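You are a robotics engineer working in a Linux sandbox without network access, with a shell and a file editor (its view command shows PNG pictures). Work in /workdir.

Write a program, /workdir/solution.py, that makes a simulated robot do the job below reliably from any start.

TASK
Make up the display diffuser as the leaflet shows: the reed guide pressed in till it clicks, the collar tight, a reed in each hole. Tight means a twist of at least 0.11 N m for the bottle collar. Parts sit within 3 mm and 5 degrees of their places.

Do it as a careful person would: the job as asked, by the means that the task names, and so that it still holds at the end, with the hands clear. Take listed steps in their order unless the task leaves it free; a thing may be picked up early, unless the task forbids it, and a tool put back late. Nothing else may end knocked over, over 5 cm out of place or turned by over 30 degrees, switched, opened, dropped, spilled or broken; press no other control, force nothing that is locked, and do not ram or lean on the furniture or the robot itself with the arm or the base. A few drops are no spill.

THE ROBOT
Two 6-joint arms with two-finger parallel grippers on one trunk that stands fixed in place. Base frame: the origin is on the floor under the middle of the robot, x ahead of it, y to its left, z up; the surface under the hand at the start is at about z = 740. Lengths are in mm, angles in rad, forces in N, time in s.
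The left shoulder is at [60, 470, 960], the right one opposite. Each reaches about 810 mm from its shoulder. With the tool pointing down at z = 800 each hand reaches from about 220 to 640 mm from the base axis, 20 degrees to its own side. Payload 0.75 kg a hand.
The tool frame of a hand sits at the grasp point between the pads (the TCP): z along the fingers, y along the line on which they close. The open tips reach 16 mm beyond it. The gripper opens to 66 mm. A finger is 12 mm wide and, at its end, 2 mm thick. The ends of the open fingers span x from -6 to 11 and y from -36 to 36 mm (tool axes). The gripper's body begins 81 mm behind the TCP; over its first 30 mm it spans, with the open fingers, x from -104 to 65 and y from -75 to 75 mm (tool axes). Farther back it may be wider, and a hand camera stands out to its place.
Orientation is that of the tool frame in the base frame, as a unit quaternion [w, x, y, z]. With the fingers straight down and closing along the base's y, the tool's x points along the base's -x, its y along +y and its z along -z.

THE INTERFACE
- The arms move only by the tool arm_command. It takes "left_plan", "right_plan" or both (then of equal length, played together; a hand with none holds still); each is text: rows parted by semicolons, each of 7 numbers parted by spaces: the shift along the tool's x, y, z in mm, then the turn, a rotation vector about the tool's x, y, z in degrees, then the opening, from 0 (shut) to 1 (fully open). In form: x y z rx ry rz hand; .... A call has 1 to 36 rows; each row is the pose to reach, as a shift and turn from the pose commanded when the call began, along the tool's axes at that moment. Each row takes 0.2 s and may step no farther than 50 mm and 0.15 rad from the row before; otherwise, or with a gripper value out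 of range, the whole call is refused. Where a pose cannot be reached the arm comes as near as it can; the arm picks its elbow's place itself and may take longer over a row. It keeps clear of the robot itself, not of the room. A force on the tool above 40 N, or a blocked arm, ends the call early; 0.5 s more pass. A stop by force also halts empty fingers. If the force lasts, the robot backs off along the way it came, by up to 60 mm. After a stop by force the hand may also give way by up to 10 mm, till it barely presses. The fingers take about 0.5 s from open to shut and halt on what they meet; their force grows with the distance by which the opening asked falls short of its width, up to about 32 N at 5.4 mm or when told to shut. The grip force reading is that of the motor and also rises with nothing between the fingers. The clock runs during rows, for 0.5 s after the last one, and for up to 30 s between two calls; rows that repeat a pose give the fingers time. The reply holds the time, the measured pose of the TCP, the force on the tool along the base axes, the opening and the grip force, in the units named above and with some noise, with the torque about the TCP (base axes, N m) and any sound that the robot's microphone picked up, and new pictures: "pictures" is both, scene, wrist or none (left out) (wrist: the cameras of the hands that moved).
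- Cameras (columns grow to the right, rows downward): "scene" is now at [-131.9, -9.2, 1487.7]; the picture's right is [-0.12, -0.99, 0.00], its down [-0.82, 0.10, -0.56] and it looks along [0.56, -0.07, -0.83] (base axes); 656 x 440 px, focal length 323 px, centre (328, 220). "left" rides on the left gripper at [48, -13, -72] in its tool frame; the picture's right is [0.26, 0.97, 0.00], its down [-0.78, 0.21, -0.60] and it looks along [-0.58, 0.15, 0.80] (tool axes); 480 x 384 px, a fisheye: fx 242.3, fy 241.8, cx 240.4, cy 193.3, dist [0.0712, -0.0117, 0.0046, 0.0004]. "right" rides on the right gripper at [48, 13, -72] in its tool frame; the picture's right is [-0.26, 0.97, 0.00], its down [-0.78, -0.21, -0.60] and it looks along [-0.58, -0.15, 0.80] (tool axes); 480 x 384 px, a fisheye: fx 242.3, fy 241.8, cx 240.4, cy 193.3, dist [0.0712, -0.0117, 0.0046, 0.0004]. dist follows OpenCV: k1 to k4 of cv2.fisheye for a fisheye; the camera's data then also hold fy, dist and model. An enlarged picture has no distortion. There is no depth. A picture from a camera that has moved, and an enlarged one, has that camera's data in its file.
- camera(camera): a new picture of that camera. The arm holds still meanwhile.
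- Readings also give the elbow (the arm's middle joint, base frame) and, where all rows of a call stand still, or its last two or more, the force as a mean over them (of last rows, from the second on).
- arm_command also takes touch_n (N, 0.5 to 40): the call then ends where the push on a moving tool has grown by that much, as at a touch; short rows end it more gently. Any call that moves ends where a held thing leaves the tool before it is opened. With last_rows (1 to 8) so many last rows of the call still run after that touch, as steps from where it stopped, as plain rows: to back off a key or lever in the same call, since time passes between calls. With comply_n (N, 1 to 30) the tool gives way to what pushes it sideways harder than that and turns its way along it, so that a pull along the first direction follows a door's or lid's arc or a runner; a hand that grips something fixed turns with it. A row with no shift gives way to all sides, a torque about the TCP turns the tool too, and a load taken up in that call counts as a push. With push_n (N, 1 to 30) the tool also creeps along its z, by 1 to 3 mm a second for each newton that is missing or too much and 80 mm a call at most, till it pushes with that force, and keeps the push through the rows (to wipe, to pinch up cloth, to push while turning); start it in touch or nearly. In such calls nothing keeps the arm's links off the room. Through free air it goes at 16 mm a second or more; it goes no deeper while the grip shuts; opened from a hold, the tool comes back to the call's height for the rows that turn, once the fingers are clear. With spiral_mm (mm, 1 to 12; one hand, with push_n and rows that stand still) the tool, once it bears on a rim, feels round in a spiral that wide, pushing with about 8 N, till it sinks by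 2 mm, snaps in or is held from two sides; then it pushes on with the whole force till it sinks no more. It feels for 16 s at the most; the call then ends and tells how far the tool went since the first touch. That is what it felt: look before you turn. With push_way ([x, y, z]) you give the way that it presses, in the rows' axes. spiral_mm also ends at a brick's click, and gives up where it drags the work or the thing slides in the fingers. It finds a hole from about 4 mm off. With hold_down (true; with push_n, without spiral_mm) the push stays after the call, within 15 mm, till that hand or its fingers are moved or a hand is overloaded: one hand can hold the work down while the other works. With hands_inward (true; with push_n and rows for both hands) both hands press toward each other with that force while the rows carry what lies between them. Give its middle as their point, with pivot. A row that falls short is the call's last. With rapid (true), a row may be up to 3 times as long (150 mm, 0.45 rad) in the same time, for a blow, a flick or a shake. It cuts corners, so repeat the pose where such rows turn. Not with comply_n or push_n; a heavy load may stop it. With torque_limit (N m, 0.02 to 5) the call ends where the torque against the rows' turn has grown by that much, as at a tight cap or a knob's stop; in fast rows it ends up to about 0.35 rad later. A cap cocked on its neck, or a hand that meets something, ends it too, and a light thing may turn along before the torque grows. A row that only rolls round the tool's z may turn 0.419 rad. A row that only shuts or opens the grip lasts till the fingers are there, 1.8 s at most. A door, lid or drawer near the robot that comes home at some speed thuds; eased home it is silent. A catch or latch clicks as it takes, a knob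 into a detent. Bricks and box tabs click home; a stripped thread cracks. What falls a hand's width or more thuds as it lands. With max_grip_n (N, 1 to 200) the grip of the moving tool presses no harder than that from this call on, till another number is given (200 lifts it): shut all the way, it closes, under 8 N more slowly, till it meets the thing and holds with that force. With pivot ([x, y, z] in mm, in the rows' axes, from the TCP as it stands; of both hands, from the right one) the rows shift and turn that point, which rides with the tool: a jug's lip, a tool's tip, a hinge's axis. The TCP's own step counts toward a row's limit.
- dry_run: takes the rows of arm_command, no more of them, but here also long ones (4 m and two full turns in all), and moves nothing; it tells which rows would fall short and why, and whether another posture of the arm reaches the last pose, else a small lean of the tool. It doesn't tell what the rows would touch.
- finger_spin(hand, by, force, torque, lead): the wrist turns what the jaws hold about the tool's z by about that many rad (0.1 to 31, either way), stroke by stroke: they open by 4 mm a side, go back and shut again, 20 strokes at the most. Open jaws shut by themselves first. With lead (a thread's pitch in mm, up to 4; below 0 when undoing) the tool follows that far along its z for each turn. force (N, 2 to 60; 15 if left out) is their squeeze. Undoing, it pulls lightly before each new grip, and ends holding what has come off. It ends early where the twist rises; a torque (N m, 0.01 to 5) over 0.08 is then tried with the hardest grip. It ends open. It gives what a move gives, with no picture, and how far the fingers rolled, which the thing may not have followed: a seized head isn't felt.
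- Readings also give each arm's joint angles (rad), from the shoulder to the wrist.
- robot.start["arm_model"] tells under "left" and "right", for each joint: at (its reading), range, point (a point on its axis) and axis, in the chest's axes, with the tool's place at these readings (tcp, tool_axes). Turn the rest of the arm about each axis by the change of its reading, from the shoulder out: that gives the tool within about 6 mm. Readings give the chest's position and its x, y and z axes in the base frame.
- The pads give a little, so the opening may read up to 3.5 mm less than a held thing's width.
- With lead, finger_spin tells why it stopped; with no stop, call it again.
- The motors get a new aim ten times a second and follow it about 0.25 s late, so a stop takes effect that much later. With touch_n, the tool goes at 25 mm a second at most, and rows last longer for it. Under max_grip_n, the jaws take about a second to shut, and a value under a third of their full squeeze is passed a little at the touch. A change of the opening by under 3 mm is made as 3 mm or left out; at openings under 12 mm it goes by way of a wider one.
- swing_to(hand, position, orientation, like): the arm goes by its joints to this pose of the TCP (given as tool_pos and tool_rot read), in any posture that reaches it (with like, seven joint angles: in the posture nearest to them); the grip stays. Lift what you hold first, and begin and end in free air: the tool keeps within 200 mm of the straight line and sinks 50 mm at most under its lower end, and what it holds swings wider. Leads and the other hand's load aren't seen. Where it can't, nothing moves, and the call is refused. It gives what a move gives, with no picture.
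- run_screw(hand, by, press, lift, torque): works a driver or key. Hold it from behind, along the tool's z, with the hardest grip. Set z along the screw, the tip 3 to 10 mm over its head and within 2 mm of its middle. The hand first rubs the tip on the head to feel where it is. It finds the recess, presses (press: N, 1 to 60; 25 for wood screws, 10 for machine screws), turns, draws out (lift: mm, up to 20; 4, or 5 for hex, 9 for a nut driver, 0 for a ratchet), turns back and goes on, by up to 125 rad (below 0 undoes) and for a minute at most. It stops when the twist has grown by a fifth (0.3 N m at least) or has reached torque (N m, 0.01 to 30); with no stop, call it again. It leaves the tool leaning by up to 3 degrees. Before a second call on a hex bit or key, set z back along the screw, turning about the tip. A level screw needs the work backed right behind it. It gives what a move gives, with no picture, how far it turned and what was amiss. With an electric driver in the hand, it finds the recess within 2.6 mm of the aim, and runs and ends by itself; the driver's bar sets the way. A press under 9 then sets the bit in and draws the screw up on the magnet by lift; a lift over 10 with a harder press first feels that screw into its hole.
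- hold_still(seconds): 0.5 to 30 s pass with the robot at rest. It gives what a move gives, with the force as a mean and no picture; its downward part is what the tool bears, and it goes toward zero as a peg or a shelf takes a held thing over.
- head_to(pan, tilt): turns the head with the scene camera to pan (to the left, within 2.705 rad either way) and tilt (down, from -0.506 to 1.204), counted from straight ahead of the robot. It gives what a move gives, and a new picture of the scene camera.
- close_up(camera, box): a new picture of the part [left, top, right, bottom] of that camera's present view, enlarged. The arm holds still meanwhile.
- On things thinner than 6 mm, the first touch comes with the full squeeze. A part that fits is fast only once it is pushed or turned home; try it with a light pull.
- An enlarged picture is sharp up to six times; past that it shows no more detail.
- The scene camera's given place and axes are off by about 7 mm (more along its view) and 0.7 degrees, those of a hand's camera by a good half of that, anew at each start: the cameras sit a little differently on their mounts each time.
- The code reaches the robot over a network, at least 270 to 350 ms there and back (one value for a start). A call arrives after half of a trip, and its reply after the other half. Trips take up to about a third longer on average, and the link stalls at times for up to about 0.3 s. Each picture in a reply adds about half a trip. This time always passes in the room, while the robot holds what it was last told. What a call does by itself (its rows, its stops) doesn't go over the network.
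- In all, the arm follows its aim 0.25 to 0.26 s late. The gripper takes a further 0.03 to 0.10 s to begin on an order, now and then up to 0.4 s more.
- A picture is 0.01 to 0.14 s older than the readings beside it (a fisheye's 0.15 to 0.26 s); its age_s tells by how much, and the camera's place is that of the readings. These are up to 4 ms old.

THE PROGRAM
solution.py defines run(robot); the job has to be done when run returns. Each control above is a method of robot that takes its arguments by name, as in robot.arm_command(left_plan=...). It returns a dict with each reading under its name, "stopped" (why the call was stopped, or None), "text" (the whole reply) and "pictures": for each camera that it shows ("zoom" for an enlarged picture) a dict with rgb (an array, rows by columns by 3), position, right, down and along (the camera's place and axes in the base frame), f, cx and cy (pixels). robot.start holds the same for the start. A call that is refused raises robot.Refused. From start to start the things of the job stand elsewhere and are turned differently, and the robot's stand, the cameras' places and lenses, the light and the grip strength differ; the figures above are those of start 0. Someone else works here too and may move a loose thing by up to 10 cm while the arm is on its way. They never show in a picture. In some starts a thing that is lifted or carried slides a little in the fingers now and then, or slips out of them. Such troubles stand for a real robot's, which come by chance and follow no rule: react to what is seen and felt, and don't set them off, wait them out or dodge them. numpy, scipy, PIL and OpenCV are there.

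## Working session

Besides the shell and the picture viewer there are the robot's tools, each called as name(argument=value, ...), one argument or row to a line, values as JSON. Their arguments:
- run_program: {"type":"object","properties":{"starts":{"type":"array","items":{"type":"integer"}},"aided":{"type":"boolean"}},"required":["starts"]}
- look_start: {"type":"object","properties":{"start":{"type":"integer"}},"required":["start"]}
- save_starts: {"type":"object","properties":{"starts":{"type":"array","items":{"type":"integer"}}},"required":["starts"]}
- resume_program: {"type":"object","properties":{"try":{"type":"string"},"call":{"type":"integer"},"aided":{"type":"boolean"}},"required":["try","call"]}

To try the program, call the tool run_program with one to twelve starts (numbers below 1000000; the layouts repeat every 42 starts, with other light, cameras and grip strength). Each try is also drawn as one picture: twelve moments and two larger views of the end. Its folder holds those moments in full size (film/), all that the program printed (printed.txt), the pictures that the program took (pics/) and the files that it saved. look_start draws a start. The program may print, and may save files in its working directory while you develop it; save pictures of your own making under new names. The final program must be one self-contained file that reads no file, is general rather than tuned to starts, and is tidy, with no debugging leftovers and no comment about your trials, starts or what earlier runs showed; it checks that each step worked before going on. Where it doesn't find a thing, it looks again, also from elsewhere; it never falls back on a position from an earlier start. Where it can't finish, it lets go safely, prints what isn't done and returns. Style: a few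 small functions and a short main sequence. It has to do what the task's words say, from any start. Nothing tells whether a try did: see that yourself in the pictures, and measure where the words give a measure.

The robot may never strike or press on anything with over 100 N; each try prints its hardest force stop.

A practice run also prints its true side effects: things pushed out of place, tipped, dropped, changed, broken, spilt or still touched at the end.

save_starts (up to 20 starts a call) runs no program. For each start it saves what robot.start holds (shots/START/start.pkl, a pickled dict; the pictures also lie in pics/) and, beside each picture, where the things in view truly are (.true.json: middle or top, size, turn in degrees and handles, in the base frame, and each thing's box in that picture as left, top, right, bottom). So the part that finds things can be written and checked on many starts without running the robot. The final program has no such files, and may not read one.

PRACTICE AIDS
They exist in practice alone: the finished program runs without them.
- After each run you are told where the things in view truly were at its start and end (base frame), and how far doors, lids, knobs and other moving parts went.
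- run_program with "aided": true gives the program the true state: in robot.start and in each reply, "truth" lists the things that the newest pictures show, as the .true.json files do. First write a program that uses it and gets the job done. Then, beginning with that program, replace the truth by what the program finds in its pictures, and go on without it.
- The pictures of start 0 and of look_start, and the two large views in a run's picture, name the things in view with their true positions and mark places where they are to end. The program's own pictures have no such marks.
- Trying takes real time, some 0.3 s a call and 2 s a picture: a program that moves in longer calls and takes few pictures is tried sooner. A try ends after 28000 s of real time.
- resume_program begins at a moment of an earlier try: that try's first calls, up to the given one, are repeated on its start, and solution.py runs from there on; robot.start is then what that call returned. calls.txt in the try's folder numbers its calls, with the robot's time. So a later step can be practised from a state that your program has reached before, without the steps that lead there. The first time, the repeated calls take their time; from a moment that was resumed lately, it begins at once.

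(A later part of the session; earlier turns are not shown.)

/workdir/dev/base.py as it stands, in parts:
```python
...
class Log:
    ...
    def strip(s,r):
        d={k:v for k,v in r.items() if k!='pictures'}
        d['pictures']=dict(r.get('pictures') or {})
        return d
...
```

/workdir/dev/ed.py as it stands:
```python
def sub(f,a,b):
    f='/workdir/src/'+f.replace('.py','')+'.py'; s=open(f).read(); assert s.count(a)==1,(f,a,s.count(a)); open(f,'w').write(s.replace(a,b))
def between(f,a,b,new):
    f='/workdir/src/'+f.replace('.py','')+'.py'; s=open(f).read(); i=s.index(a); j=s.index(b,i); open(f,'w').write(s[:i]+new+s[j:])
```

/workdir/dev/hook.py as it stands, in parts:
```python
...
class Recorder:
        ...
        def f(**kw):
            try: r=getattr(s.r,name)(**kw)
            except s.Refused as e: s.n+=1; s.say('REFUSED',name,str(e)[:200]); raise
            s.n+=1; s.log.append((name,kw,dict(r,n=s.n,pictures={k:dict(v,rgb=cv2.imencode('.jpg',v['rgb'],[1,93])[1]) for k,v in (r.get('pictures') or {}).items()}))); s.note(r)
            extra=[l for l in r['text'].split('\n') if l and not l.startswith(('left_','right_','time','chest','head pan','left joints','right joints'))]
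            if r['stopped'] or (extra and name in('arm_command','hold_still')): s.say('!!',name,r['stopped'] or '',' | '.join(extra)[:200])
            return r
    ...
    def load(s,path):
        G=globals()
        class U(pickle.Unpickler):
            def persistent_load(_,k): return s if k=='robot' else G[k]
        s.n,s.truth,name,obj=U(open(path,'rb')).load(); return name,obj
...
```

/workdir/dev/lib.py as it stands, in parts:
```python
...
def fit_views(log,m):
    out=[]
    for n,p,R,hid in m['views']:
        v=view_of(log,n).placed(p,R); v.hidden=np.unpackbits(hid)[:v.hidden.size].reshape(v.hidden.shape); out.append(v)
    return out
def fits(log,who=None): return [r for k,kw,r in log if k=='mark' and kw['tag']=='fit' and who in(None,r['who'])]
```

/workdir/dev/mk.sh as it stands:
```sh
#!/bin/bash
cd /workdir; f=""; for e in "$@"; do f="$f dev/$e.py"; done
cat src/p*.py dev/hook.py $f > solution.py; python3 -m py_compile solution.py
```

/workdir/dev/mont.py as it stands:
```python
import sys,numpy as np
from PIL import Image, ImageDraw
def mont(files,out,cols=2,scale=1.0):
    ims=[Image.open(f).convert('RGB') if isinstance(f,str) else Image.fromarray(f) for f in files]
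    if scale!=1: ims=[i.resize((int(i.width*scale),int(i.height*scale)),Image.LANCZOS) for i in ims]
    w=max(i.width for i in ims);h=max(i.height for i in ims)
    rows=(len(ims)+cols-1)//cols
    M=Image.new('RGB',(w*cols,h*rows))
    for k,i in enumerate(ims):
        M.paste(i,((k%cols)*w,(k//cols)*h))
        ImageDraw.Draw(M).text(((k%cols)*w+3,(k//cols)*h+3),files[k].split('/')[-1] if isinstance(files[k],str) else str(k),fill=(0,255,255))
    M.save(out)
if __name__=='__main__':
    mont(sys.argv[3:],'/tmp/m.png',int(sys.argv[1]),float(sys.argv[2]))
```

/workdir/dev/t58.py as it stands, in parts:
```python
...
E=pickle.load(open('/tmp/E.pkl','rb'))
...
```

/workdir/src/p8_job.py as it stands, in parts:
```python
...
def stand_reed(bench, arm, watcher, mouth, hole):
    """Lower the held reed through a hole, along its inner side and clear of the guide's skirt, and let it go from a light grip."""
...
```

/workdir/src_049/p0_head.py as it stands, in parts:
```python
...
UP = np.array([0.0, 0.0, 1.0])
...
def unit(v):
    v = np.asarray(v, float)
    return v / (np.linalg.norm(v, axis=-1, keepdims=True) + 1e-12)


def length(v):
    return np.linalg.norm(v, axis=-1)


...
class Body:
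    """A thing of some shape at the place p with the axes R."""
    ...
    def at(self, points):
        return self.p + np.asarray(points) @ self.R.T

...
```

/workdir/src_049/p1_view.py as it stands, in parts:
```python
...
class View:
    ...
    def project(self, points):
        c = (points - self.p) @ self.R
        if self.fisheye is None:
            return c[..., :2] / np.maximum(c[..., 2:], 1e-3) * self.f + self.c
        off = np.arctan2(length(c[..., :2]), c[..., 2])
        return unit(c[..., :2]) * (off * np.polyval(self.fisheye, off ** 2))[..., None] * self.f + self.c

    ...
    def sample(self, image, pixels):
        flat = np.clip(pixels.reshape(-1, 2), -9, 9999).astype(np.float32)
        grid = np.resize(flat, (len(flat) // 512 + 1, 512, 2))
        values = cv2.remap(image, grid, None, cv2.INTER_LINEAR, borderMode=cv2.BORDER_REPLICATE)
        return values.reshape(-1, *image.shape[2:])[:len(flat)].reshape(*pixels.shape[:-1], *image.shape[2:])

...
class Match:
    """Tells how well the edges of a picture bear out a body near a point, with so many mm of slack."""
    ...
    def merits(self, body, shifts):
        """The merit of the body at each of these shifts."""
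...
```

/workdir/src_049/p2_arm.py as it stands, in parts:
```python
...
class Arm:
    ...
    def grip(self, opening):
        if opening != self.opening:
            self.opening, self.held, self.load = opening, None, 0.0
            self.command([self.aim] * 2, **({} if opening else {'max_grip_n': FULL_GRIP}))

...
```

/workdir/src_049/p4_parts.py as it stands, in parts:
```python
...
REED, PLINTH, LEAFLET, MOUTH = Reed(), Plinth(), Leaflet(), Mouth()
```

```bash
cd /workdir/dev; cat t76.py t64.py; python3 t76.py 049_start23 049_start20 2>&1 | head -20
```

```text
from lib import *
import re
rows=[]
for pat in sys.argv[1:]:
  for d in sorted(glob.glob('/workdir/runs/%s_start*'%pat)):
    try: log=pickle.load(open(d+'/log.pkl','rb'))
    except Exception: continue
    calls={r['n']:(k,kw,r) for k,kw,r in log if k!='mark'}
    hand=None
    for l in open(d+'/trace.txt'):
        n=int(l.split()[0]) if l[:4].strip().isdigit() else None
        if ' stand_reed(' in l: hand='left' if '(left' in l else 'right'; head=l
        if hand and ' poise ' in l: n0=n; miss=np.array(re.search(r'miss \[(.*?)\]',l).group(1).split(),float)
        if hand and ' went ' in l: n1=n
        if hand and 'grip(%s, 14)'%hand in l:
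            def pose(m):
                r=calls[m][2]; w,x,y,z=r[hand+'_tool_rot']; return np.array(r[hand+'_tool_pos']),Rotation.from_quat([x,y,z,w]).as_matrix(),r
            p0,R0,r0=pose(n0); pf,Rf,rf=pose(n1); p1,R1,r1=pose(n-1); p2,R2,r2=pose(n)
            up=lambda r:[o for o in r['truth'] if o['name']=='diffuser reed' and o['tilt']<30]
            z,a,c=up(r0),up(r1),up(pose(n+2)[2])
            b=[np.array(o['centre']) for o in r1['truth'] if o['name'] in('bottle collar','diffuser bottle','reed guide')]
            hi=[k for k,o in enumerate(a) if o['centre'][2]>864]
            if hi and len(a)==len(c)==len(z) and b:
                k=hi[0]; b=np.mean(b,0); out=unit((a[k]['centre']-b)*[1,1,0]); 
                lev=lambda p,R,dz:p+R@(R0.T@(-dz*UP))
                dr=lev(p1,R1,115)-lev(p0,R0,115)+miss*[1,1,0]
                df=lev(pf,Rf,115)-lev(p0,R0,115)+miss*[1,1,0]
                dq=(np.delete(r1[hand+'_joint angles'],2)-np.delete(r0[hand+'_joint angles'],2))*1e3
                rows.append((d[-11:],hand[0],c[k]['tilt'],length((z[k]['centre']-b)[:2]),length((a[k]['centre']-b)[:2]),dr@out,dr@np.cross(UP,out),df@out,*dq[[0,3,5]]))
            hand=None
T=np.array([r[2:] for r in rows]); print(len(T),'std',T.std(0),'mean',T.mean(0)); print('corr r0 vs drift out',np.corrcoef(T[:,2],T[:,3])[0,1],np.polyfit(T[:,3],T[:,2],1),'resid',np.std(T[:,2]-np.polyval(np.polyfit(T[:,3],T[:,2],1),T[:,3])))
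print('tilt r_start r0 | out tang out_after_feel | dq0 dq3 dq5')
for r in (sorted(rows,key=lambda r:r[5]) if len(rows)<40 else sorted(rows,key=lambda r:-r[2])[:8]): print(r[0],r[1],' '.join('%5.1f'%v for v in r[2:]))
for lo,hi in ((-9,-1.5),(-1.5,-.5),(-.5,.5),(.5,1.5),(1.5,9)):
    S=T[(T[:,3]>=lo)&(T[:,3]<hi)]; print('out',lo,hi,np.bincount(S[:,0].astype(int)))
for lo,hi in ((0,1),(1,2),(2,9)):
    S=T[(abs(T[:,4])>=lo)&(abs(T[:,4])<hi)]; print('tang',lo,hi,np.bincount(S[:,0].astype(int)))
import pickle,sys,glob,numpy as np
for d in sorted(glob.glob('/workdir/runs/%s_start*'%sys.argv[1])):
    log=pickle.load(open(d+'/log.pkl','rb'))
    last={}; reeds=None
    for name,kw,r in log:
        if name=='mark': continue
        t=r.get('truth')
        if t:
            rs=[o for o in t if o['name']=='diffuser reed']
            if len(rs)==5: reeds=rs
            for o in t: last[o['name']]=o
    b=np.array(last['diffuser bottle']['centre']); p=last['teak plinth']
    print(d[-11:],'bottle-plinth',(b-p['centre']),'pyaw',p['yaw'],'tilts',[last[k]['tilt'] for k in('diffuser bottle','reed guide','bottle collar')],'reed tilt',[o['tilt'] for o in reeds],'r',[round(float(np.hypot(*(o['centre']-b)[:2])),1) for o in reeds])
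numpy/_core/_methods.py:222: RuntimeWarning: Degrees of freedom <= 0 for slice
  ret = _var(a, axis=axis, dtype=dtype, out=out, ddof=ddof,
numpy/_core/_methods.py:180: RuntimeWarning: invalid value encountered in divide
  arrmean = um.true_divide(arrmean, div, out=arrmean,
numpy/_core/_methods.py:214: RuntimeWarning: invalid value encountered in scalar divide
  ret = ret.dtype.type(ret / rcount)
/workdir/dev/t76.py:31: RuntimeWarning: Mean of empty slice.
  T=np.array([r[2:] for r in rows]); print(len(T),'std',T.std(0),'mean',T.mean(0)); print('corr r0 vs drift out',np.corrcoef(T[:,2],T[:,3])[0,1],np.polyfit(T[:,3],T[:,2],1),'resid',np.std(T[:,2]-np.polyval(np.polyfit(T[:,3],T[:,2],1),T[:,3])))
numpy/_core/_methods.py:144: RuntimeWarning: invalid value encountered in scalar divide
  ret = ret.dtype.type(ret / rcount)
0 std nan mean nan
Traceback (most recent call last):
  File "/workdir/dev/t76.py", line 31, in <module>
    T=np.array([r[2:] for r in rows]); print(len(T),'std',T.std(0),'mean',T.mean(0)); print('corr r0 vs drift out',np.corrcoef(T[:,2],T[:,3])[0,1],np.polyfit(T[:,3],T[:,2],1),'resid',np.std(T[:,2]-np.polyval(np.polyfit(T[:,3],T[:,2],1),T[:,3])))
                                                                                                                               ~^^^^^
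IndexError: too many indices for array: array is 1-dimensional, but 2 were indexed
```

```bash
cd /workdir/dev; cat > t88.py <<'EOF'
from lib import *
import re
rows=[]
for pat in sys.argv[1:]:
  for d in sorted(glob.glob('/workdir/runs/%s_start*'%pat)):
    try: log=pickle.load(open(d+'/log.pkl','rb'))
    except Exception: continue
    calls={r['n']:(k,kw,r) for k,kw,r in log if k!='mark'}; F=fits(log,'sight_reed')
    hand=None
    for l in open(d+'/trace.txt'):
        n=int(l.split()[0]) if l[:4].strip().isdigit() else None
        if ' stand_reed(' in l: hand='left' if '(left' in l else 'right'
        if hand and ' poise ' in l: n0=n
        if hand and 'grip(%s, 14)'%hand in l:
            up=lambda m:[o for o in calls[m][2]['truth'] if o['name']=='diffuser reed' and o['tilt']<30]
            z,a,c=up(n0),up(n-1),up(n+2); hi=[k for k,o in enumerate(a) if o['centre'][2]>864]
            m=[f for f in F if f['n']<n][-1]; tr=[o for o in m['reeds'] if o['centre'][2]>900 and o['tilt']<30]
            if hi and len(a)==len(c)==len(z) and tr:
                k=hi[0]; rows.append((d[-11:],m['n'],a[k]['centre'][2]-860,c[k]['tilt'],tr[0]['centre'][2]-m['p'][2],z[k]['centre'][2]-959,len(a),max([o['tilt'] for o in c])))
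            hand=None
T=np.array([r[2:] for r in rows]); print(len(T),'drop tilt err_at_sight err_at_poise',T.mean(0),T.std(0)); print(np.corrcoef(T[:,[0,2,3]].T))
for lo,hi in ((0,15),(15,18),(18,21),(21,24),(24,40)):
    S=T[(T[:,0]>=lo)&(T[:,0]<hi)]; print('drop',lo,hi,np.bincount(S[:,1].astype(int)))
print('drop - err_at_sight',np.mean(T[:,0]-T[:,2]),np.std(T[:,0]-T[:,2]),'drop - poise',np.mean(T[:,0]-T[:,3]),np.std(T[:,0]-T[:,3]))
for d in sorted(set(r[0] for r in rows)): print(d,[('%.0f/%.0f'%(r[2],r[4])) for r in rows if r[0]==d])
EOF
python3 t88.py 039 047 049
```

```text
165 drop tilt err_at_sight err_at_poise [19.32  1.47 -0.45 -0.82  3.    2.02] [2.74 0.95 2.48 2.43 1.41 0.97]
[[1.   0.85 0.85]
 [0.85 1.   0.91]
 [0.85 0.91 1.  ]]
drop 0 15 [0 5 5 1]
drop 15 18 [ 4 15  7]
drop 18 21 [ 2 30 32  2  0  0  1  0  0  1]
drop 21 24 [ 5 28 19  2]
drop 24 40 [0 3 3]
drop - err_at_sight 19.76753031020604 1.4332011801630449 drop - poise 20.145454545454545 1.4574970053695333
049_start20 ['21/1', '19/-0', '19/-0', '20/0', '19/0']
049_start21 ['18/0', '19/-0', '21/1', '18/-1', '17/-2']
049_start23 ['13/-6', '16/-7', '15/-5', '14/-6', '19/-6']
049_start24 ['23/0', '17/-1', '19/-3', '18/-2', '18/-2']
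049_start25 ['19/-0', '21/1', '20/-0', '21/1', '20/1']
049_start26 ['16/-3', '19/-3', '18/-2', '16/-2', '19/-1']
049_start27 ['21/0', '18/-1', '20/0', '17/-0', '17/-0']
049_start28 ['23/2', '23/3', '23/1', '22/1', '24/3']
049_start29 ['24/2', '22/2', '23/4', '22/4', '22/2']
049_start30 ['20/1', '22/2', '20/1', '21/3', '22/1']
049_start31 ['19/-3', '20/-0', '21/0', '18/1', '19/-1']
39_start126 ['18/-3', '19/-2', '18/-3', '16/-4', '18/-3']
39_start127 ['21/0', '20/-1', '21/-1', '18/-3', '17/-1']
39_start129 ['13/-5', '14/-3', '14/-5', '12/-7', '11/-6']
39_start132 ['16/-3', '15/-3', '15/-3', '17/-3', '16/-2']
39_start135 ['19/1', '20/-0', '20/1', '20/-0', '19/0']
39_start137 ['24/3', '23/2', '24/3', '24/3', '23/3']
39_start138 ['19/-0', '20/2', '21/1', '19/1', '19/1']
39_start141 ['19/-2', '17/-3', '15/-3', '20/-2', '19/-3']
39_start143 ['22/2', '22/1', '20/2', '24/2', '22/2']
39_start144 ['23/2', '23/3', '23/3', '22/2', '22/3']
39_start145 ['22/0', '19/2', '20/1', '20/0', '19/1']
47_start168 ['21/-2', '19/-2', '16/-3', '18/-1', '16/-4']
47_start170 ['19/-1', '19/-1', '20/-0', '17/-1', '17/-1']
47_start171 ['13/-5', '13/-6', '14/-5', '14/-5', '16/-5']
47_start172 ['16/-3', '17/-2', '19/-4', '20/-2', '16/-3']
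47_start173 ['21/2', '22/3', '22/3', '21/2', '20/4']
47_start175 ['22/1', '23/1', '21/2', '22/-1', '22/2']
47_start176 ['19/-2', '18/-1', '18/-1', '17/-2', '18/-1']
47_start178 ['19/-2', '20/0', '18/-1', '19/-1', '19/-1']
47_start181 ['23/1', '23/1', '22/2', '20/1', '21/2']
47_start185 ['22/2', '21/3', '23/2', '21/1', '21/1']
47_start187 ['18/2', '21/1', '21/1', '21/1', '18/-0']
```

```bash
cd /workdir/dev; cat > t89.py <<'EOF'
from lib import *
rows=[]
def foot_ridge(view,seen):
    steps, side = np.arange(-12, 12.1, 0.5), 3.5 * unit(np.cross(seen.axis, view.p - seen.p))
    axis = seen.at(np.outer(steps, UP) + REED.foot)
    on, left, right = (view.sample(view.tone, view.project(axis + k * side)) for k in (0, 1, -1))
    ridge = np.minimum(length(on-left),length(on-right))[::-1]
    return np.cumsum(ridge - ridge[:8].mean() / 2)[::-1], steps
def foot_red(view,seen):
    steps, side = np.arange(-15, 15.1, 0.5), 4 * unit(np.cross(seen.axis, view.p - seen.p))
    axis = seen.at(np.outer(-steps, UP) + REED.foot)
    on, left, right = (view.sample(view.tone[...,0], view.project(axis + k * side)) for k in (0, 1, -1))
    ridge = on - np.maximum(left, right)
    return -steps[np.argmax(np.cumsum(ridge - ridge[:8].mean() / 2) - 0.2 * np.abs(steps))]
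for pat in sys.argv[1:]:
  for d in sorted(glob.glob('/workdir/runs/%s_start*'%pat)):
    log=pickle.load(open(d+'/log.pkl','rb'))
    for m in fits(log,'sight_reed'):
        tr=[o for o in m['reeds'] if o['centre'][2]>900 and o['tilt']<30]
        if not tr or len(m['views'])<2: continue
        views=fit_views(log,m); seen=Body(REED,m['p'],m['R']); e=tr[0]['centre'][2]-m['p'][2]
        zs=np.arange(-12,12.1,.5); M=[Match(v,seen.p,0.3).merits(seen,np.outer(zs,seen.axis)) for v in views]
        C=[foot_ridge(v,seen) for v in views]
        rows.append((d[-11:],m['n'],e,zs[M[0].argmax()],zs[M[1].argmax()],zs[(M[0]+M[1]).argmax()],*[s[c.argmax()] for c,s in C],C[0][1][(C[0][0]+C[1][0]).argmax()],*[foot_red(v,seen) for v in views]))
pickle.dump(rows,open('foot.pkl','wb'))
T=np.array([r[2:] for r in rows]); E=T[:,1:]-T[:,:1]; print(len(T),'none',T[:,0].std()); print('merit head, watcher, both | ridge head, watcher, both | red head, watcher'); print('median',np.median(E,0)); print('std',E.std(0)); print('>3',np.mean(np.abs(E-np.median(E,0))>3,0))
EOF
python3 t89.py 039 047 049
```

```text
185 none 2.410252613164922
merit head, watcher, both | ridge head, watcher, both | red head, watcher
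median [ -1.9   -1.26  -1.39  -0.86   1.94  -0.43 -12.71 -12.13]
std [ 2.5   5.    2.46  2.18  6.7   2.48 15.4  12.62]
>3 [0.16 0.33 0.12 0.1  0.5  0.16 0.66 0.64]
```

```bash
cd /workdir/dev; python3 - <<'EOF'
from ed import sub
sub('p8_job','mouth.at(0.6 * hole) - 70 * UP','mouth.at(0.6 * hole) - 64 * UP')
EOF
cd ..; dev/mk.sh
```

```text
(no output)
```

run_program(
  starts=[64,106,65,107,71,113,55,45,70,53,67,68],
  aided=true,
)

```text
start 64: the program ran to its end; ended at 1671 s after 915 calls; force stops 0; side effects: none; picture: runs/051_start64/film.png
truly, at the start (base frame, mm): diffuser bottle middle [466.0, 107.0, 792.0], turned -159.0 degrees; diffuser reed middle [436.0, -290.0, 762.0], turned -180.0 degrees; diffuser reed middle [458.0, -290.0, 762.0], turned -180.0 degrees; diffuser reed middle [480.0, -290.0, 762.0], turned -180.0 degrees; diffuser reed middle [502.0, -290.0, 762.0], turned -180.0 degrees; diffuser reed middle [524.0, -290.0, 762.0], turned -180.0 degrees; reed guide middle [590.0, -25.0, 748.0], turned 149.0 degrees; bottle collar middle [558.0, 144.0, 761.0], turned -61.0 degrees; diffuser parts board middle [480.0, -100.0, 751.0], turned -90.0 degrees; teak plinth middle [490.0, -80.0, 761.0], turned -90.0 degrees
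truly, at the end (base frame, mm): diffuser bottle middle [481.0, -86.0, 798.0], turned 113.0 degrees; diffuser reed middle [487.0, -83.0, 860.0], turned 42.0 degrees; diffuser reed middle [488.0, -92.0, 860.0], turned 42.0 degrees; diffuser reed middle [479.0, -76.0, 860.0], turned 44.0 degrees; diffuser reed middle [481.0, -92.0, 860.0], turned 44.0 degrees; diffuser reed middle [471.0, -85.0, 860.0], turned 42.0 degrees; reed guide middle [481.0, -86.0, 842.0], turned 94.0 degrees; bottle collar middle [481.0, -86.0, 840.0], turned 66.0 degrees
t=1671 calls 915 survey 128; room 85; bottle 240; guide 121; collar 395; reed 122; reed 85; reed 86; reed 87; reed 85

start 106: the program ran to its end; ended at 1716 s after 893 calls; force stops 0; side effects: none; picture: runs/051_start106/film.png
truly, at the start (base frame, mm): diffuser bottle middle [466.0, 107.0, 792.0], turned -159.0 degrees; diffuser reed middle [436.0, -290.0, 762.0], turned -180.0 degrees; diffuser reed middle [458.0, -290.0, 762.0], turned -180.0 degrees; diffuser reed middle [480.0, -290.0, 762.0], turned -180.0 degrees; diffuser reed middle [502.0, -290.0, 762.0], turned -180.0 degrees; diffuser reed middle [524.0, -290.0, 762.0], turned -180.0 degrees; reed guide middle [590.0, -25.0, 748.0], turned 149.0 degrees; bottle collar middle [558.0, 144.0, 761.0], turned -61.0 degrees; teak plinth middle [490.0, -80.0, 761.0], turned -90.0 degrees; diffuser parts board middle [480.0, -100.0, 751.0], turned -90.0 degrees
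truly, at the end (base frame, mm): diffuser bottle middle [481.0, -84.0, 798.0], turned 101.0 degrees; diffuser reed middle [488.0, -84.0, 860.0], turned 43.0 degrees; diffuser reed middle [484.0, -77.0, 860.0], turned 43.0 degrees; diffuser reed middle [488.0, -91.0, 860.0], turned 41.0 degrees; diffuser reed middle [473.0, -79.0, 860.0], turned 43.0 degrees; diffuser reed middle [478.0, -90.0, 860.0], turned 42.0 degrees; reed guide middle [481.0, -84.0, 842.0], turned -5.0 degrees; bottle collar middle [481.0, -84.0, 840.0], turned 36.0 degrees
t549 Setback: the bottle is no longer where it was
t=1716 calls 893 survey 131; room 89; bottle 268; guide 100; collar 389; reed 135; reed 87; reed 87; reed 92; reed 86

start 65: the program ran to its end; ended at 1860 s after 977 calls; force stops 0; side effects: none; picture: runs/051_start65/film.png
truly, at the start (base frame, mm): diffuser bottle middle [549.0, 147.0, 788.0], turned 121.0 degrees; diffuser reed middle [386.0, -240.0, 762.0], turned 180.0 degrees; diffuser reed middle [408.0, -240.0, 762.0], turned 180.0 degrees; diffuser reed middle [430.0, -240.0, 762.0], turned 180.0 degrees; diffuser reed middle [452.0, -240.0, 762.0], turned 180.0 degrees; diffuser reed middle [474.0, -240.0, 762.0], turned 180.0 degrees; reed guide middle [265.0, 125.0, 747.0], turned 153.0 degrees; bottle collar middle [395.0, 190.0, 761.0], turned -26.0 degrees; teak plinth middle [440.0, -30.0, 761.0], turned -90.0 degrees; diffuser parts board middle [430.0, -50.0, 751.0], turned -90.0 degrees
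truly, at the end (base frame, mm): diffuser bottle middle [440.0, -33.0, 798.0], turned -79.0 degrees; diffuser reed middle [432.0, -37.0, 860.0], turned 47.0 degrees; diffuser reed middle [439.0, -39.0, 860.0], turned 47.0 degrees; diffuser reed middle [435.0, -29.0, 860.0], turned 50.0 degrees; diffuser reed middle [446.0, -36.0, 860.0], turned 47.0 degrees; diffuser reed middle [443.0, -27.0, 860.0], turned 48.0 degrees; reed guide middle [440.0, -33.0, 842.0], turned -34.0 degrees; bottle collar middle [440.0, -33.0, 840.0], turned 60.0 degrees
t=1859 calls 977 survey 103; room 0; bottle 203; guide 115; collar 635; reed 142; reed 98; reed 97; reed 103; reed 100

start 107: the program ran to its end; ended at 1740 s after 938 calls; force stops 0; side effects: none; picture: runs/051_start107/film.png
truly, at the start (base frame, mm): diffuser bottle middle [549.0, 147.0, 788.0], turned 121.0 degrees; diffuser reed middle [386.0, -240.0, 762.0], turned 180.0 degrees; diffuser reed middle [408.0, -240.0, 762.0], turned 180.0 degrees; diffuser reed middle [430.0, -240.0, 762.0], turned 180.0 degrees; diffuser reed middle [452.0, -240.0, 762.0], turned 180.0 degrees; diffuser reed middle [474.0, -240.0, 762.0], turned 180.0 degrees; reed guide middle [265.0, 125.0, 747.0], turned 153.0 degrees; bottle collar middle [395.0, 190.0, 761.0], turned -26.0 degrees; diffuser parts board middle [430.0, -50.0, 751.0], turned -90.0 degrees; teak plinth middle [440.0, -30.0, 761.0], turned -90.0 degrees
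truly, at the end (base frame, mm): diffuser bottle middle [439.0, -31.0, 798.0], turned 11.0 degrees; diffuser reed middle [445.0, -29.0, 860.0], turned 46.0 degrees; diffuser reed middle [440.0, -22.0, 860.0], turned 49.0 degrees; diffuser reed middle [444.0, -40.0, 860.0], turned 46.0 degrees; diffuser reed middle [433.0, -28.0, 860.0], turned 46.0 degrees; diffuser reed middle [435.0, -36.0, 860.0], turned 48.0 degrees; reed guide middle [439.0, -31.0, 842.0], turned 5.0 degrees; bottle collar middle [439.0, -31.0, 840.0], turned 76.0 degrees
t=1740 calls 938 survey 90; room 0; bottle 259; guide 116; collar 531; reed 131; reed 89; reed 92; reed 92; reed 92

start 71: the program ran to its end; ended at 1470 s after 808 calls; force stops 0; side effects: none; picture: runs/051_start71/film.png
truly, at the start (base frame, mm): diffuser bottle middle [469.0, 39.0, 792.0], turned 23.0 degrees; diffuser reed middle [336.0, -290.0, 762.0], turned -180.0 degrees; diffuser reed middle [358.0, -290.0, 762.0], turned -180.0 degrees; diffuser reed middle [380.0, -290.0, 762.0], turned -180.0 degrees; diffuser reed middle [402.0, -290.0, 762.0], turned -180.0 degrees; diffuser reed middle [424.0, -290.0, 762.0], turned -180.0 degrees; reed guide middle [470.0, -154.0, 756.0], turned 49.0 degrees; bottle collar middle [474.0, 116.0, 761.0], turned -164.0 degrees; teak plinth middle [390.0, -80.0, 761.0], turned -90.0 degrees; diffuser parts board middle [380.0, -100.0, 751.0], turned -90.0 degrees; diffuser leaflet middle [729.0, -147.0, 873.0], turned -98.0 degrees
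truly, at the end (base frame, mm): diffuser bottle middle [390.0, -81.0, 798.0], turned 7.0 degrees; diffuser reed middle [383.0, -80.0, 860.0], turned 48.0 degrees; diffuser reed middle [386.0, -90.0, 860.0], turned 48.0 degrees; diffuser reed middle [384.0, -73.0, 860.0], turned 52.0 degrees; diffuser reed middle [399.0, -85.0, 860.0], turned 47.0 degrees; diffuser reed middle [396.0, -74.0, 860.0], turned 47.0 degrees; reed guide middle [390.0, -81.0, 842.0], turned 93.0 degrees; bottle collar middle [390.0, -81.0, 840.0], turned 103.0 degrees
t=1470 calls 808 survey 125; room 0; bottle 106; guide 113; collar 385; reed 120; reed 93; reed 103; reed 90; reed 95

start 113: the program ran to its end; ended at 1427 s after 741 calls; force stops 0; side effects: none; picture: runs/051_start113/film.png
truly, at the start (base frame, mm): diffuser bottle middle [469.0, 39.0, 792.0], turned 23.0 degrees; diffuser reed middle [336.0, -290.0, 762.0], turned -180.0 degrees; diffuser reed middle [358.0, -290.0, 762.0], turned -180.0 degrees; diffuser reed middle [380.0, -290.0, 762.0], turned -180.0 degrees; diffuser reed middle [402.0, -290.0, 762.0], turned -180.0 degrees; diffuser reed middle [424.0, -290.0, 762.0], turned -180.0 degrees; reed guide middle [470.0, -154.0, 756.0], turned 49.0 degrees; bottle collar middle [474.0, 116.0, 761.0], turned -164.0 degrees; teak plinth middle [390.0, -80.0, 761.0], turned -90.0 degrees; diffuser parts board middle [380.0, -100.0, 751.0], turned -90.0 degrees; diffuser leaflet middle [729.0, -147.0, 873.0], turned -98.0 degrees
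truly, at the end (base frame, mm): diffuser bottle middle [389.0, -80.0, 798.0], turned 83.0 degrees; diffuser reed middle [396.0, -78.0, 860.0], turned 47.0 degrees; diffuser reed middle [396.0, -85.0, 860.0], turned 47.0 degrees; diffuser reed middle [382.0, -79.0, 860.0], turned 49.0 degrees; diffuser reed middle [388.0, -87.0, 860.0], turned 49.0 degrees; diffuser reed middle [388.0, -71.0, 860.0], turned 48.0 degrees; reed guide middle [389.0, -80.0, 842.0], turned 160.0 degrees; bottle collar middle [389.0, -80.0, 840.0], turned -172.0 degrees
t=1426 calls 741 survey 102; room 0; bottle 106; guide 114; collar 357; reed 125; reed 89; reed 97; reed 91; reed 96

start 55: the program ran to its end; ended at 1785 s after 932 calls; force stops 0; side effects: none; picture: runs/051_start55/film.png
truly, at the start (base frame, mm): diffuser bottle middle [480.0, 100.0, 792.0], turned 55.0 degrees; diffuser reed middle [386.0, -290.0, 762.0], turned -180.0 degrees; diffuser reed middle [408.0, -290.0, 762.0], turned -180.0 degrees; diffuser reed middle [430.0, -290.0, 762.0], turned -180.0 degrees; diffuser reed middle [452.0, -290.0, 762.0], turned -180.0 degrees; diffuser reed middle [474.0, -290.0, 762.0], turned -180.0 degrees; reed guide middle [540.0, -10.0, 747.0], turned 133.0 degrees; bottle collar middle [397.0, 141.0, 761.0], turned 130.0 degrees; teak plinth middle [440.0, -80.0, 761.0], turned -90.0 degrees; diffuser parts board middle [430.0, -100.0, 751.0], turned -90.0 degrees
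truly, at the end (base frame, mm): diffuser bottle middle [436.0, -82.0, 798.0], turned 88.0 degrees; diffuser reed middle [431.0, -86.0, 860.0], turned 45.0 degrees; diffuser reed middle [430.0, -78.0, 860.0], turned 47.0 degrees; diffuser reed middle [440.0, -88.0, 860.0], turned 44.0 degrees; diffuser reed middle [441.0, -74.0, 860.0], turned 47.0 degrees; diffuser reed middle [446.0, -84.0, 860.0], turned 45.0 degrees; reed guide middle [436.0, -82.0, 842.0], turned -91.0 degrees; bottle collar middle [436.0, -82.0, 840.0], turned 68.0 degrees
t=1785 calls 932 survey 127; room 0; bottle 110; guide 381; collar 365; reed 131; reed 108; reed 101; reed 97; reed 100

start 45: the program ran to its end; ended at 1534 s after 829 calls; force stops 0; side effects: none; picture: runs/051_start45/film.png
truly, at the start (base frame, mm): diffuser bottle middle [406.0, 212.0, 792.0], turned 91.0 degrees; diffuser reed middle [286.0, -140.0, 762.0], turned -180.0 degrees; diffuser reed middle [308.0, -140.0, 762.0], turned -180.0 degrees; diffuser reed middle [330.0, -140.0, 762.0], turned -180.0 degrees; diffuser reed middle [352.0, -140.0, 762.0], turned -180.0 degrees; diffuser reed middle [374.0, -140.0, 762.0], turned -180.0 degrees; reed guide middle [330.0, 189.0, 756.0], turned -34.0 degrees; bottle collar middle [223.0, 264.0, 758.0], turned -67.0 degrees; teak plinth middle [340.0, 70.0, 761.0], turned -90.0 degrees; diffuser parts board middle [330.0, 50.0, 751.0], turned -90.0 degrees; diffuser leaflet middle [682.0, -47.0, 873.0], turned -97.0 degrees
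truly, at the end (base frame, mm): diffuser bottle middle [335.0, 73.0, 798.0], turned -119.0 degrees; diffuser reed middle [328.0, 72.0, 860.0], turned 63.0 degrees; diffuser reed middle [338.0, 64.0, 860.0], turned 60.0 degrees; diffuser reed middle [326.0, 78.0, 860.0], turned 68.0 degrees; diffuser reed middle [341.0, 74.0, 860.0], turned 62.0 degrees; diffuser reed middle [336.0, 80.0, 860.0], turned 63.0 degrees; reed guide middle [335.0, 73.0, 842.0], turned 119.0 degrees; bottle collar middle [335.0, 73.0, 840.0], turned 21.0 degrees
t=1534 calls 829 survey 118; room 0; bottle 95; guide 122; collar 361; reed 160; reed 126; reed 105; reed 99; reed 103

start 70: the program ran to its end; ended at 1568 s after 815 calls; force stops 0; side effects: none; picture: runs/051_start70/film.png
truly, at the start (base frame, mm): diffuser bottle middle [377.0, 89.0, 792.0], turned 61.0 degrees; diffuser reed middle [286.0, -240.0, 762.0], turned -180.0 degrees; diffuser reed middle [308.0, -240.0, 762.0], turned -180.0 degrees; diffuser reed middle [330.0, -240.0, 762.0], turned -180.0 degrees; diffuser reed middle [352.0, -240.0, 762.0], turned -180.0 degrees; diffuser reed middle [374.0, -240.0, 762.0], turned -180.0 degrees; reed guide middle [241.0, 147.0, 756.0], turned -103.0 degrees; bottle collar middle [403.0, 173.0, 761.0], turned 112.0 degrees; teak plinth middle [340.0, -30.0, 761.0], turned -90.0 degrees; diffuser parts board middle [330.0, -50.0, 751.0], turned -90.0 degrees; diffuser leaflet middle [675.0, -128.0, 873.0], turned -91.0 degrees
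truly, at the end (base frame, mm): diffuser bottle middle [339.0, -30.0, 798.0], turned 87.0 degrees; diffuser reed middle [344.0, -22.0, 860.0], turned 58.0 degrees; diffuser reed middle [348.0, -33.0, 860.0], turned 55.0 degrees; diffuser reed middle [333.0, -33.0, 860.0], turned 56.0 degrees; diffuser reed middle [342.0, -36.0, 860.0], turned 58.0 degrees; diffuser reed middle [333.0, -27.0, 860.0], turned 58.0 degrees; reed guide middle [339.0, -30.0, 842.0], turned 49.0 degrees; bottle collar middle [339.0, -30.0, 840.0], turned -123.0 degrees
t=1568 calls 815 survey 94; room 0; bottle 116; guide 210; collar 395; reed 126; reed 89; reed 96; reed 89; reed 98

start 53: the program ran to its end; ended at 1637 s after 851 calls; force stops 0; side effects: none; picture: runs/051_start53/film.png
truly, at the start (base frame, mm): diffuser bottle middle [420.0, 110.0, 792.0], turned -76.0 degrees; diffuser reed middle [286.0, -240.0, 762.0], turned -180.0 degrees; diffuser reed middle [308.0, -240.0, 762.0], turned -180.0 degrees; diffuser reed middle [330.0, -240.0, 762.0], turned -180.0 degrees; diffuser reed middle [352.0, -240.0, 762.0], turned -180.0 degrees; diffuser reed middle [374.0, -240.0, 762.0], turned -180.0 degrees; reed guide middle [310.0, 86.0, 756.0], turned -117.0 degrees; bottle collar middle [330.0, 195.0, 761.0], turned -90.0 degrees; teak plinth middle [340.0, -30.0, 761.0], turned -90.0 degrees; diffuser parts board middle [330.0, -50.0, 751.0], turned -90.0 degrees; diffuser leaflet middle [644.0, -55.0, 873.0], turned -83.0 degrees
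truly, at the end (base frame, mm): diffuser bottle middle [338.0, -32.0, 798.0], turned -151.0 degrees; diffuser reed middle [347.0, -28.0, 860.0], turned 57.0 degrees; diffuser reed middle [338.0, -26.0, 860.0], turned 58.0 degrees; diffuser reed middle [337.0, -39.0, 860.0], turned 56.0 degrees; diffuser reed middle [331.0, -31.0, 860.0], turned 56.0 degrees; diffuser reed middle [344.0, -35.0, 860.0], turned 55.0 degrees; reed guide middle [338.0, -32.0, 842.0], turned 162.0 degrees; bottle collar middle [338.0, -32.0, 840.0], turned 8.0 degrees
t=1637 calls 851 survey 97; room 0; bottle 125; guide 131; collar 424; reed 167; reed 96; reed 107; reed 134; reed 96

start 67: the program ran to its end; ended at 1554 s after 827 calls; force stops 0; side effects: none; picture: runs/051_start67/film.png
truly, at the start (base frame, mm): diffuser bottle middle [462.0, 127.0, 792.0], turned -14.0 degrees; diffuser reed middle [386.0, -190.0, 762.0], turned 180.0 degrees; diffuser reed middle [408.0, -190.0, 762.0], turned 180.0 degrees; diffuser reed middle [430.0, -190.0, 762.0], turned 180.0 degrees; diffuser reed middle [452.0, -190.0, 762.0], turned 180.0 degrees; diffuser reed middle [474.0, -190.0, 762.0], turned 180.0 degrees; reed guide middle [535.0, 3.0, 752.0], turned -165.0 degrees; bottle collar middle [418.0, 211.0, 761.0], turned -84.0 degrees; diffuser parts board middle [430.0, 0.0, 751.0], turned -90.0 degrees; teak plinth middle [440.0, 20.0, 761.0], turned -90.0 degrees; diffuser leaflet middle [767.0, -106.0, 873.0], turned -91.0 degrees
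truly, at the end (base frame, mm): diffuser bottle middle [435.0, 24.0, 798.0], turned -40.0 degrees; diffuser reed middle [426.0, 27.0, 860.0], turned 54.0 degrees; diffuser reed middle [431.0, 17.0, 860.0], turned 54.0 degrees; diffuser reed middle [437.0, 14.0, 860.0], turned 52.0 degrees; diffuser reed middle [435.0, 30.0, 860.0], turned 54.0 degrees; diffuser reed middle [442.0, 26.0, 860.0], turned 52.0 degrees; reed guide middle [435.0, 24.0, 842.0], turned -157.0 degrees; bottle collar middle [435.0, 24.0, 840.0], turned 42.0 degrees
t=1554 calls 827 survey 111; room 0; bottle 92; guide 224; collar 388; reed 123; reed 92; reed 92; reed 94; reed 86

start 68: the program ran to its end; ended at 1652 s after 875 calls; force stops 0; side effects: none; picture: runs/051_start68/film.png
truly, at the start (base frame, mm): diffuser bottle middle [520.0, 177.0, 792.0], turned 15.0 degrees; diffuser reed middle [386.0, -140.0, 762.0], turned -180.0 degrees; diffuser reed middle [408.0, -140.0, 762.0], turned -180.0 degrees; diffuser reed middle [430.0, -140.0, 762.0], turned -180.0 degrees; diffuser reed middle [452.0, -140.0, 762.0], turned -180.0 degrees; diffuser reed middle [474.0, -140.0, 762.0], turned -180.0 degrees; reed guide middle [539.0, 70.0, 748.0], turned -40.0 degrees; bottle collar middle [358.0, 268.0, 761.0], turned -121.0 degrees; teak plinth middle [440.0, 70.0, 761.0], turned -90.0 degrees; diffuser parts board middle [430.0, 50.0, 751.0], turned -90.0 degrees
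truly, at the end (base frame, mm): diffuser bottle middle [438.0, 71.0, 798.0], turned 15.0 degrees; diffuser reed middle [428.0, 73.0, 860.0], turned 55.0 degrees; diffuser reed middle [434.0, 65.0, 860.0], turned 54.0 degrees; diffuser reed middle [442.0, 66.0, 860.0], turned 53.0 degrees; diffuser reed middle [434.0, 79.0, 860.0], turned 55.0 degrees; diffuser reed middle [444.0, 73.0, 860.0], turned 52.0 degrees; reed guide middle [438.0, 71.0, 842.0], turned -128.0 degrees; bottle collar middle [438.0, 71.0, 840.0], turned 33.0 degrees
t376 Setback: the bottle has slid in the fingers
t383 Setback: the bottle has slipped out of the fingers
t=1652 calls 875 survey 112; room 0; bottle 273; guide 218; collar 286; reed 132; reed 89; reed 95; reed 99; reed 94
```

```bash
cd /workdir/dev; python3 t64.py 051; python3 t88.py 051 | head -12; for s in 64 106 55; do grep -E "STEP|take\(|put_down\(|PRINT|xx" ../runs/051_start$s/trace.txt | grep -v "reed@" | cut -c1-170 | head -24; done
```

```text
51_start106 bottle-plinth [-2.  0. 37.] pyaw -91.0 tilts [0, 0, 0] reed tilt [2, 1, 2, 2, 2] r [7.0, 7.6, 9.9, 9.4, 6.7]
51_start107 bottle-plinth [ 0.  1. 37.] pyaw -91.0 tilts [0, 0, 0] reed tilt [2, 2, 2, 2, 2] r [6.3, 9.1, 10.3, 6.7, 6.4]
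51_start113 bottle-plinth [-1. -1. 37.] pyaw -91.0 tilts [0, 0, 0] reed tilt [1, 0, 1, 1, 2] r [7.3, 8.6, 7.1, 7.1, 9.1]
051_start45 bottle-plinth [ 0. -1. 37.] pyaw -91.0 tilts [0, 0, 0] reed tilt [2, 3, 3, 2, 3] r [7.1, 9.5, 10.3, 6.1, 7.1]
051_start53 bottle-plinth [ 1.  1. 37.] pyaw -91.0 tilts [0, 0, 0] reed tilt [2, 2, 1, 1, 2] r [9.8, 6.0, 7.1, 7.1, 6.7]
051_start55 bottle-plinth [ 0.  0. 37.] pyaw -90.0 tilts [0, 0, 0] reed tilt [1, 0, 1, 2, 2] r [6.4, 7.2, 7.2, 9.4, 10.2]
051_start64 bottle-plinth [ 0. -1. 37.] pyaw -91.0 tilts [0, 0, 0] reed tilt [1, 1, 2, 2, 2] r [6.7, 9.2, 10.2, 6.0, 10.0]
051_start65 bottle-plinth [ 0. -1. 37.] pyaw -91.0 tilts [0, 0, 0] reed tilt [1, 1, 3, 1, 3] r [8.9, 6.1, 6.4, 6.7, 6.7]
051_start67 bottle-plinth [-1.  0. 37.] pyaw -91.0 tilts [0, 0, 0] reed tilt [2, 2, 1, 1, 2] r [9.5, 8.1, 10.2, 6.0, 7.3]
051_start68 bottle-plinth [-1.  0. 37.] pyaw -91.0 tilts [0, 0, 0] reed tilt [1, 2, 1, 2, 2] r [10.2, 7.2, 6.4, 8.9, 6.3]
051_start70 bottle-plinth [ 0.  0. 37.] pyaw -91.0 tilts [0, 0, 0] reed tilt [2, 2, 1, 1, 1] r [9.4, 9.5, 6.7, 6.7, 6.7]
051_start71 bottle-plinth [ 1. -1. 37.] pyaw -91.0 tilts [0, 0, 0] reed tilt [2, 2, 3, 2, 1] r [7.1, 9.8, 10.0, 9.8, 9.2]
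60 drop tilt err_at_sight err_at_poise [25.73  1.52 -0.06 -0.63  3.    2.  ] [3.43 0.7  2.83 2.8  1.41 0.63]
[[1.   0.9  0.9 ]
 [0.9  1.   0.94]
 [0.9  0.94 1.  ]]
drop 0 15 []
drop 15 18 [0 0 1 1]
drop 18 21 [0 1 1 1]
drop 21 24 [0 2 4]
drop 24 40 [ 2 27 17  3]
drop - err_at_sight 25.794666113691726 1.492465548121941 drop - poise 26.366666666666667 1.4940623220676648
051_start45 ['19/-6', '18/-7', '18/-7', '16/-7', '16/-9']
051_start53 ['29/1', '29/2', '27/1', '28/0', '27/1']
  94  209.7 STEP survey
 142  337.8 STEP make_room
 142  337.8 take(pick(right cost 4.0 lean 40 grip 3.5), reed guide@[589.1 -24.4 749.7] tilt 4.0 m3.2 s0.71 n87)
 165  387.7 put_down(right, right)
 186  422.8 STEP seat_bottle
 186  422.8  take(pick(left cost 0.1 lean 5 grip -8.0), bottle@[462.6 105.3 791.6] tilt 0.1 m4.1 s0.75 n204)
 207  466.8  put_down(left, right)
 231  515.7  take(pick(right cost 0.2 lean 10 grip -8.0), bottle@[336.7  -5.3 782.5] tilt 0.5 m4.6 s0.71 n205)
 327  662.5 STEP seat_guide
 327  662.5  take(pick(right cost 0.6 lean 10 grip 5.1), reed guide@[ 322.2 -151.2  748.9] tilt 0.5 m4.1 s0.95 n66)
 412  783.6 STEP screw_collar
 412  783.6  take(pick(left cost 0.6 lean 15 grip 2.0), collar@[554.6 141.6 762.7] tilt 0.3 m5.9 s0.68 n190)
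 437  833.4  put_down(left, right)
 460  883.8  take(pick(right cost 0.7 lean 10 grip 2.0), collar@[335.5  -3.9 751.9] tilt 0.9 m6.0 s0.70 n192)
 646 1178.6 STEP add_reed
 709 1300.8 STEP add_reed
 759 1386.2 STEP add_reed
 808 1472.1 STEP add_reed
 858 1559.1 STEP add_reed
  95  224.6 STEP survey
 143  355.7 STEP make_room
 143  355.7 take(pick(right cost 4.1 lean 40 grip 3.5), reed guide@[589.2 -24.6 749.3] tilt 4.2 m3.5 s0.73 n86)
 166  406.7 put_down(right, right)
 186  445.1 STEP seat_bottle
 186  445.1  take(pick(left cost 0.1 lean 5 grip -8.0), bottle@[460.7 104.6 792.4] tilt 0.4 m4.4 s0.77 n203)
 209  491.3  put_down(left, right)
 233  540.7  take(pick(right cost 0.2 lean 10 grip -8.0), bottle@[334.5  -4.4 782.7] tilt 0.6 m4.2 s0.69 n204)
 237  549.1  xx take Setback the bottle is no longer where it was
 237  549.1 xx fetch Setback the bottle is no longer where it was
 237  549.1 PRINT Setback: the bottle is no longer where it was
 262  617.2  take(pick(right cost 0.2 lean 10 grip -8.0), bottle@[313.5  56.8 782.8] tilt 0.0 m5.3 s0.84 n202)
 320  712.9 STEP seat_guide
 320  712.9  take(pick(right cost 0.6 lean 10 grip 5.1), reed guide@[ 335.2 -142.2  748.9] tilt 0.3 m4.2 s1.00 n66)
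 389  812.9 STEP screw_collar
 389  812.9  take(pick(left cost 0.6 lean 15 grip 2.0), collar@[553.  141.1 762.5] tilt 0.4 m6.2 s0.78 n190)
 412  860.8  put_down(left, right)
 435  911.0  take(pick(right cost 0.6 lean 10 grip 2.0), collar@[334.6  -5.4 752.7] tilt 0.5 m6.0 s0.76 n192)
 616 1201.9 STEP add_reed
 685 1336.6 STEP add_reed
 734 1423.2 STEP add_reed
 784 1510.5 STEP add_reed
 836 1602.1 STEP add_reed
 101  239.1 STEP survey
 149  365.6 STEP make_room
 149  365.6 STEP seat_bottle
 149  365.6  take(pick(right cost 1.4 lean 40 grip -8.0), bottle@[480.3 100.2 792.8] tilt 0.2 m6.0 s0.84 n206)
 209  475.4 STEP seat_guide
 209  475.4  take(pick(left cost 10.1 lean -30 grip 3.5), reed guide@[540.4 -11.  748.7] tilt 0.3 m3.8 s0.74 n85)
 235  533.2  put_down(left, right)
 255  573.0  take(pick(right cost 0.9 lean 5 grip 4.3), reed guide@[288.5  59.1 748.2] tilt 0.2 m4.4 s1.00 n66)
 426  856.6 STEP screw_collar
 426  856.6  take(pick(left cost 0.3 lean 0 grip 2.0), collar@[395.2 141.7 762.2] tilt 0.5 m6.0 s0.78 n192)
 453  911.6  put_down(left, right)
 476  962.4  take(pick(right cost 0.5 lean 0 grip 2.0), collar@[287.7  -0.9 752.4] tilt 0.8 m6.2 s0.79 n192)
 637 1221.7 STEP add_reed
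 703 1352.8 STEP add_reed
 762 1460.6 STEP add_reed
 816 1561.5 STEP add_reed
 869 1658.7 STEP add_reed
```

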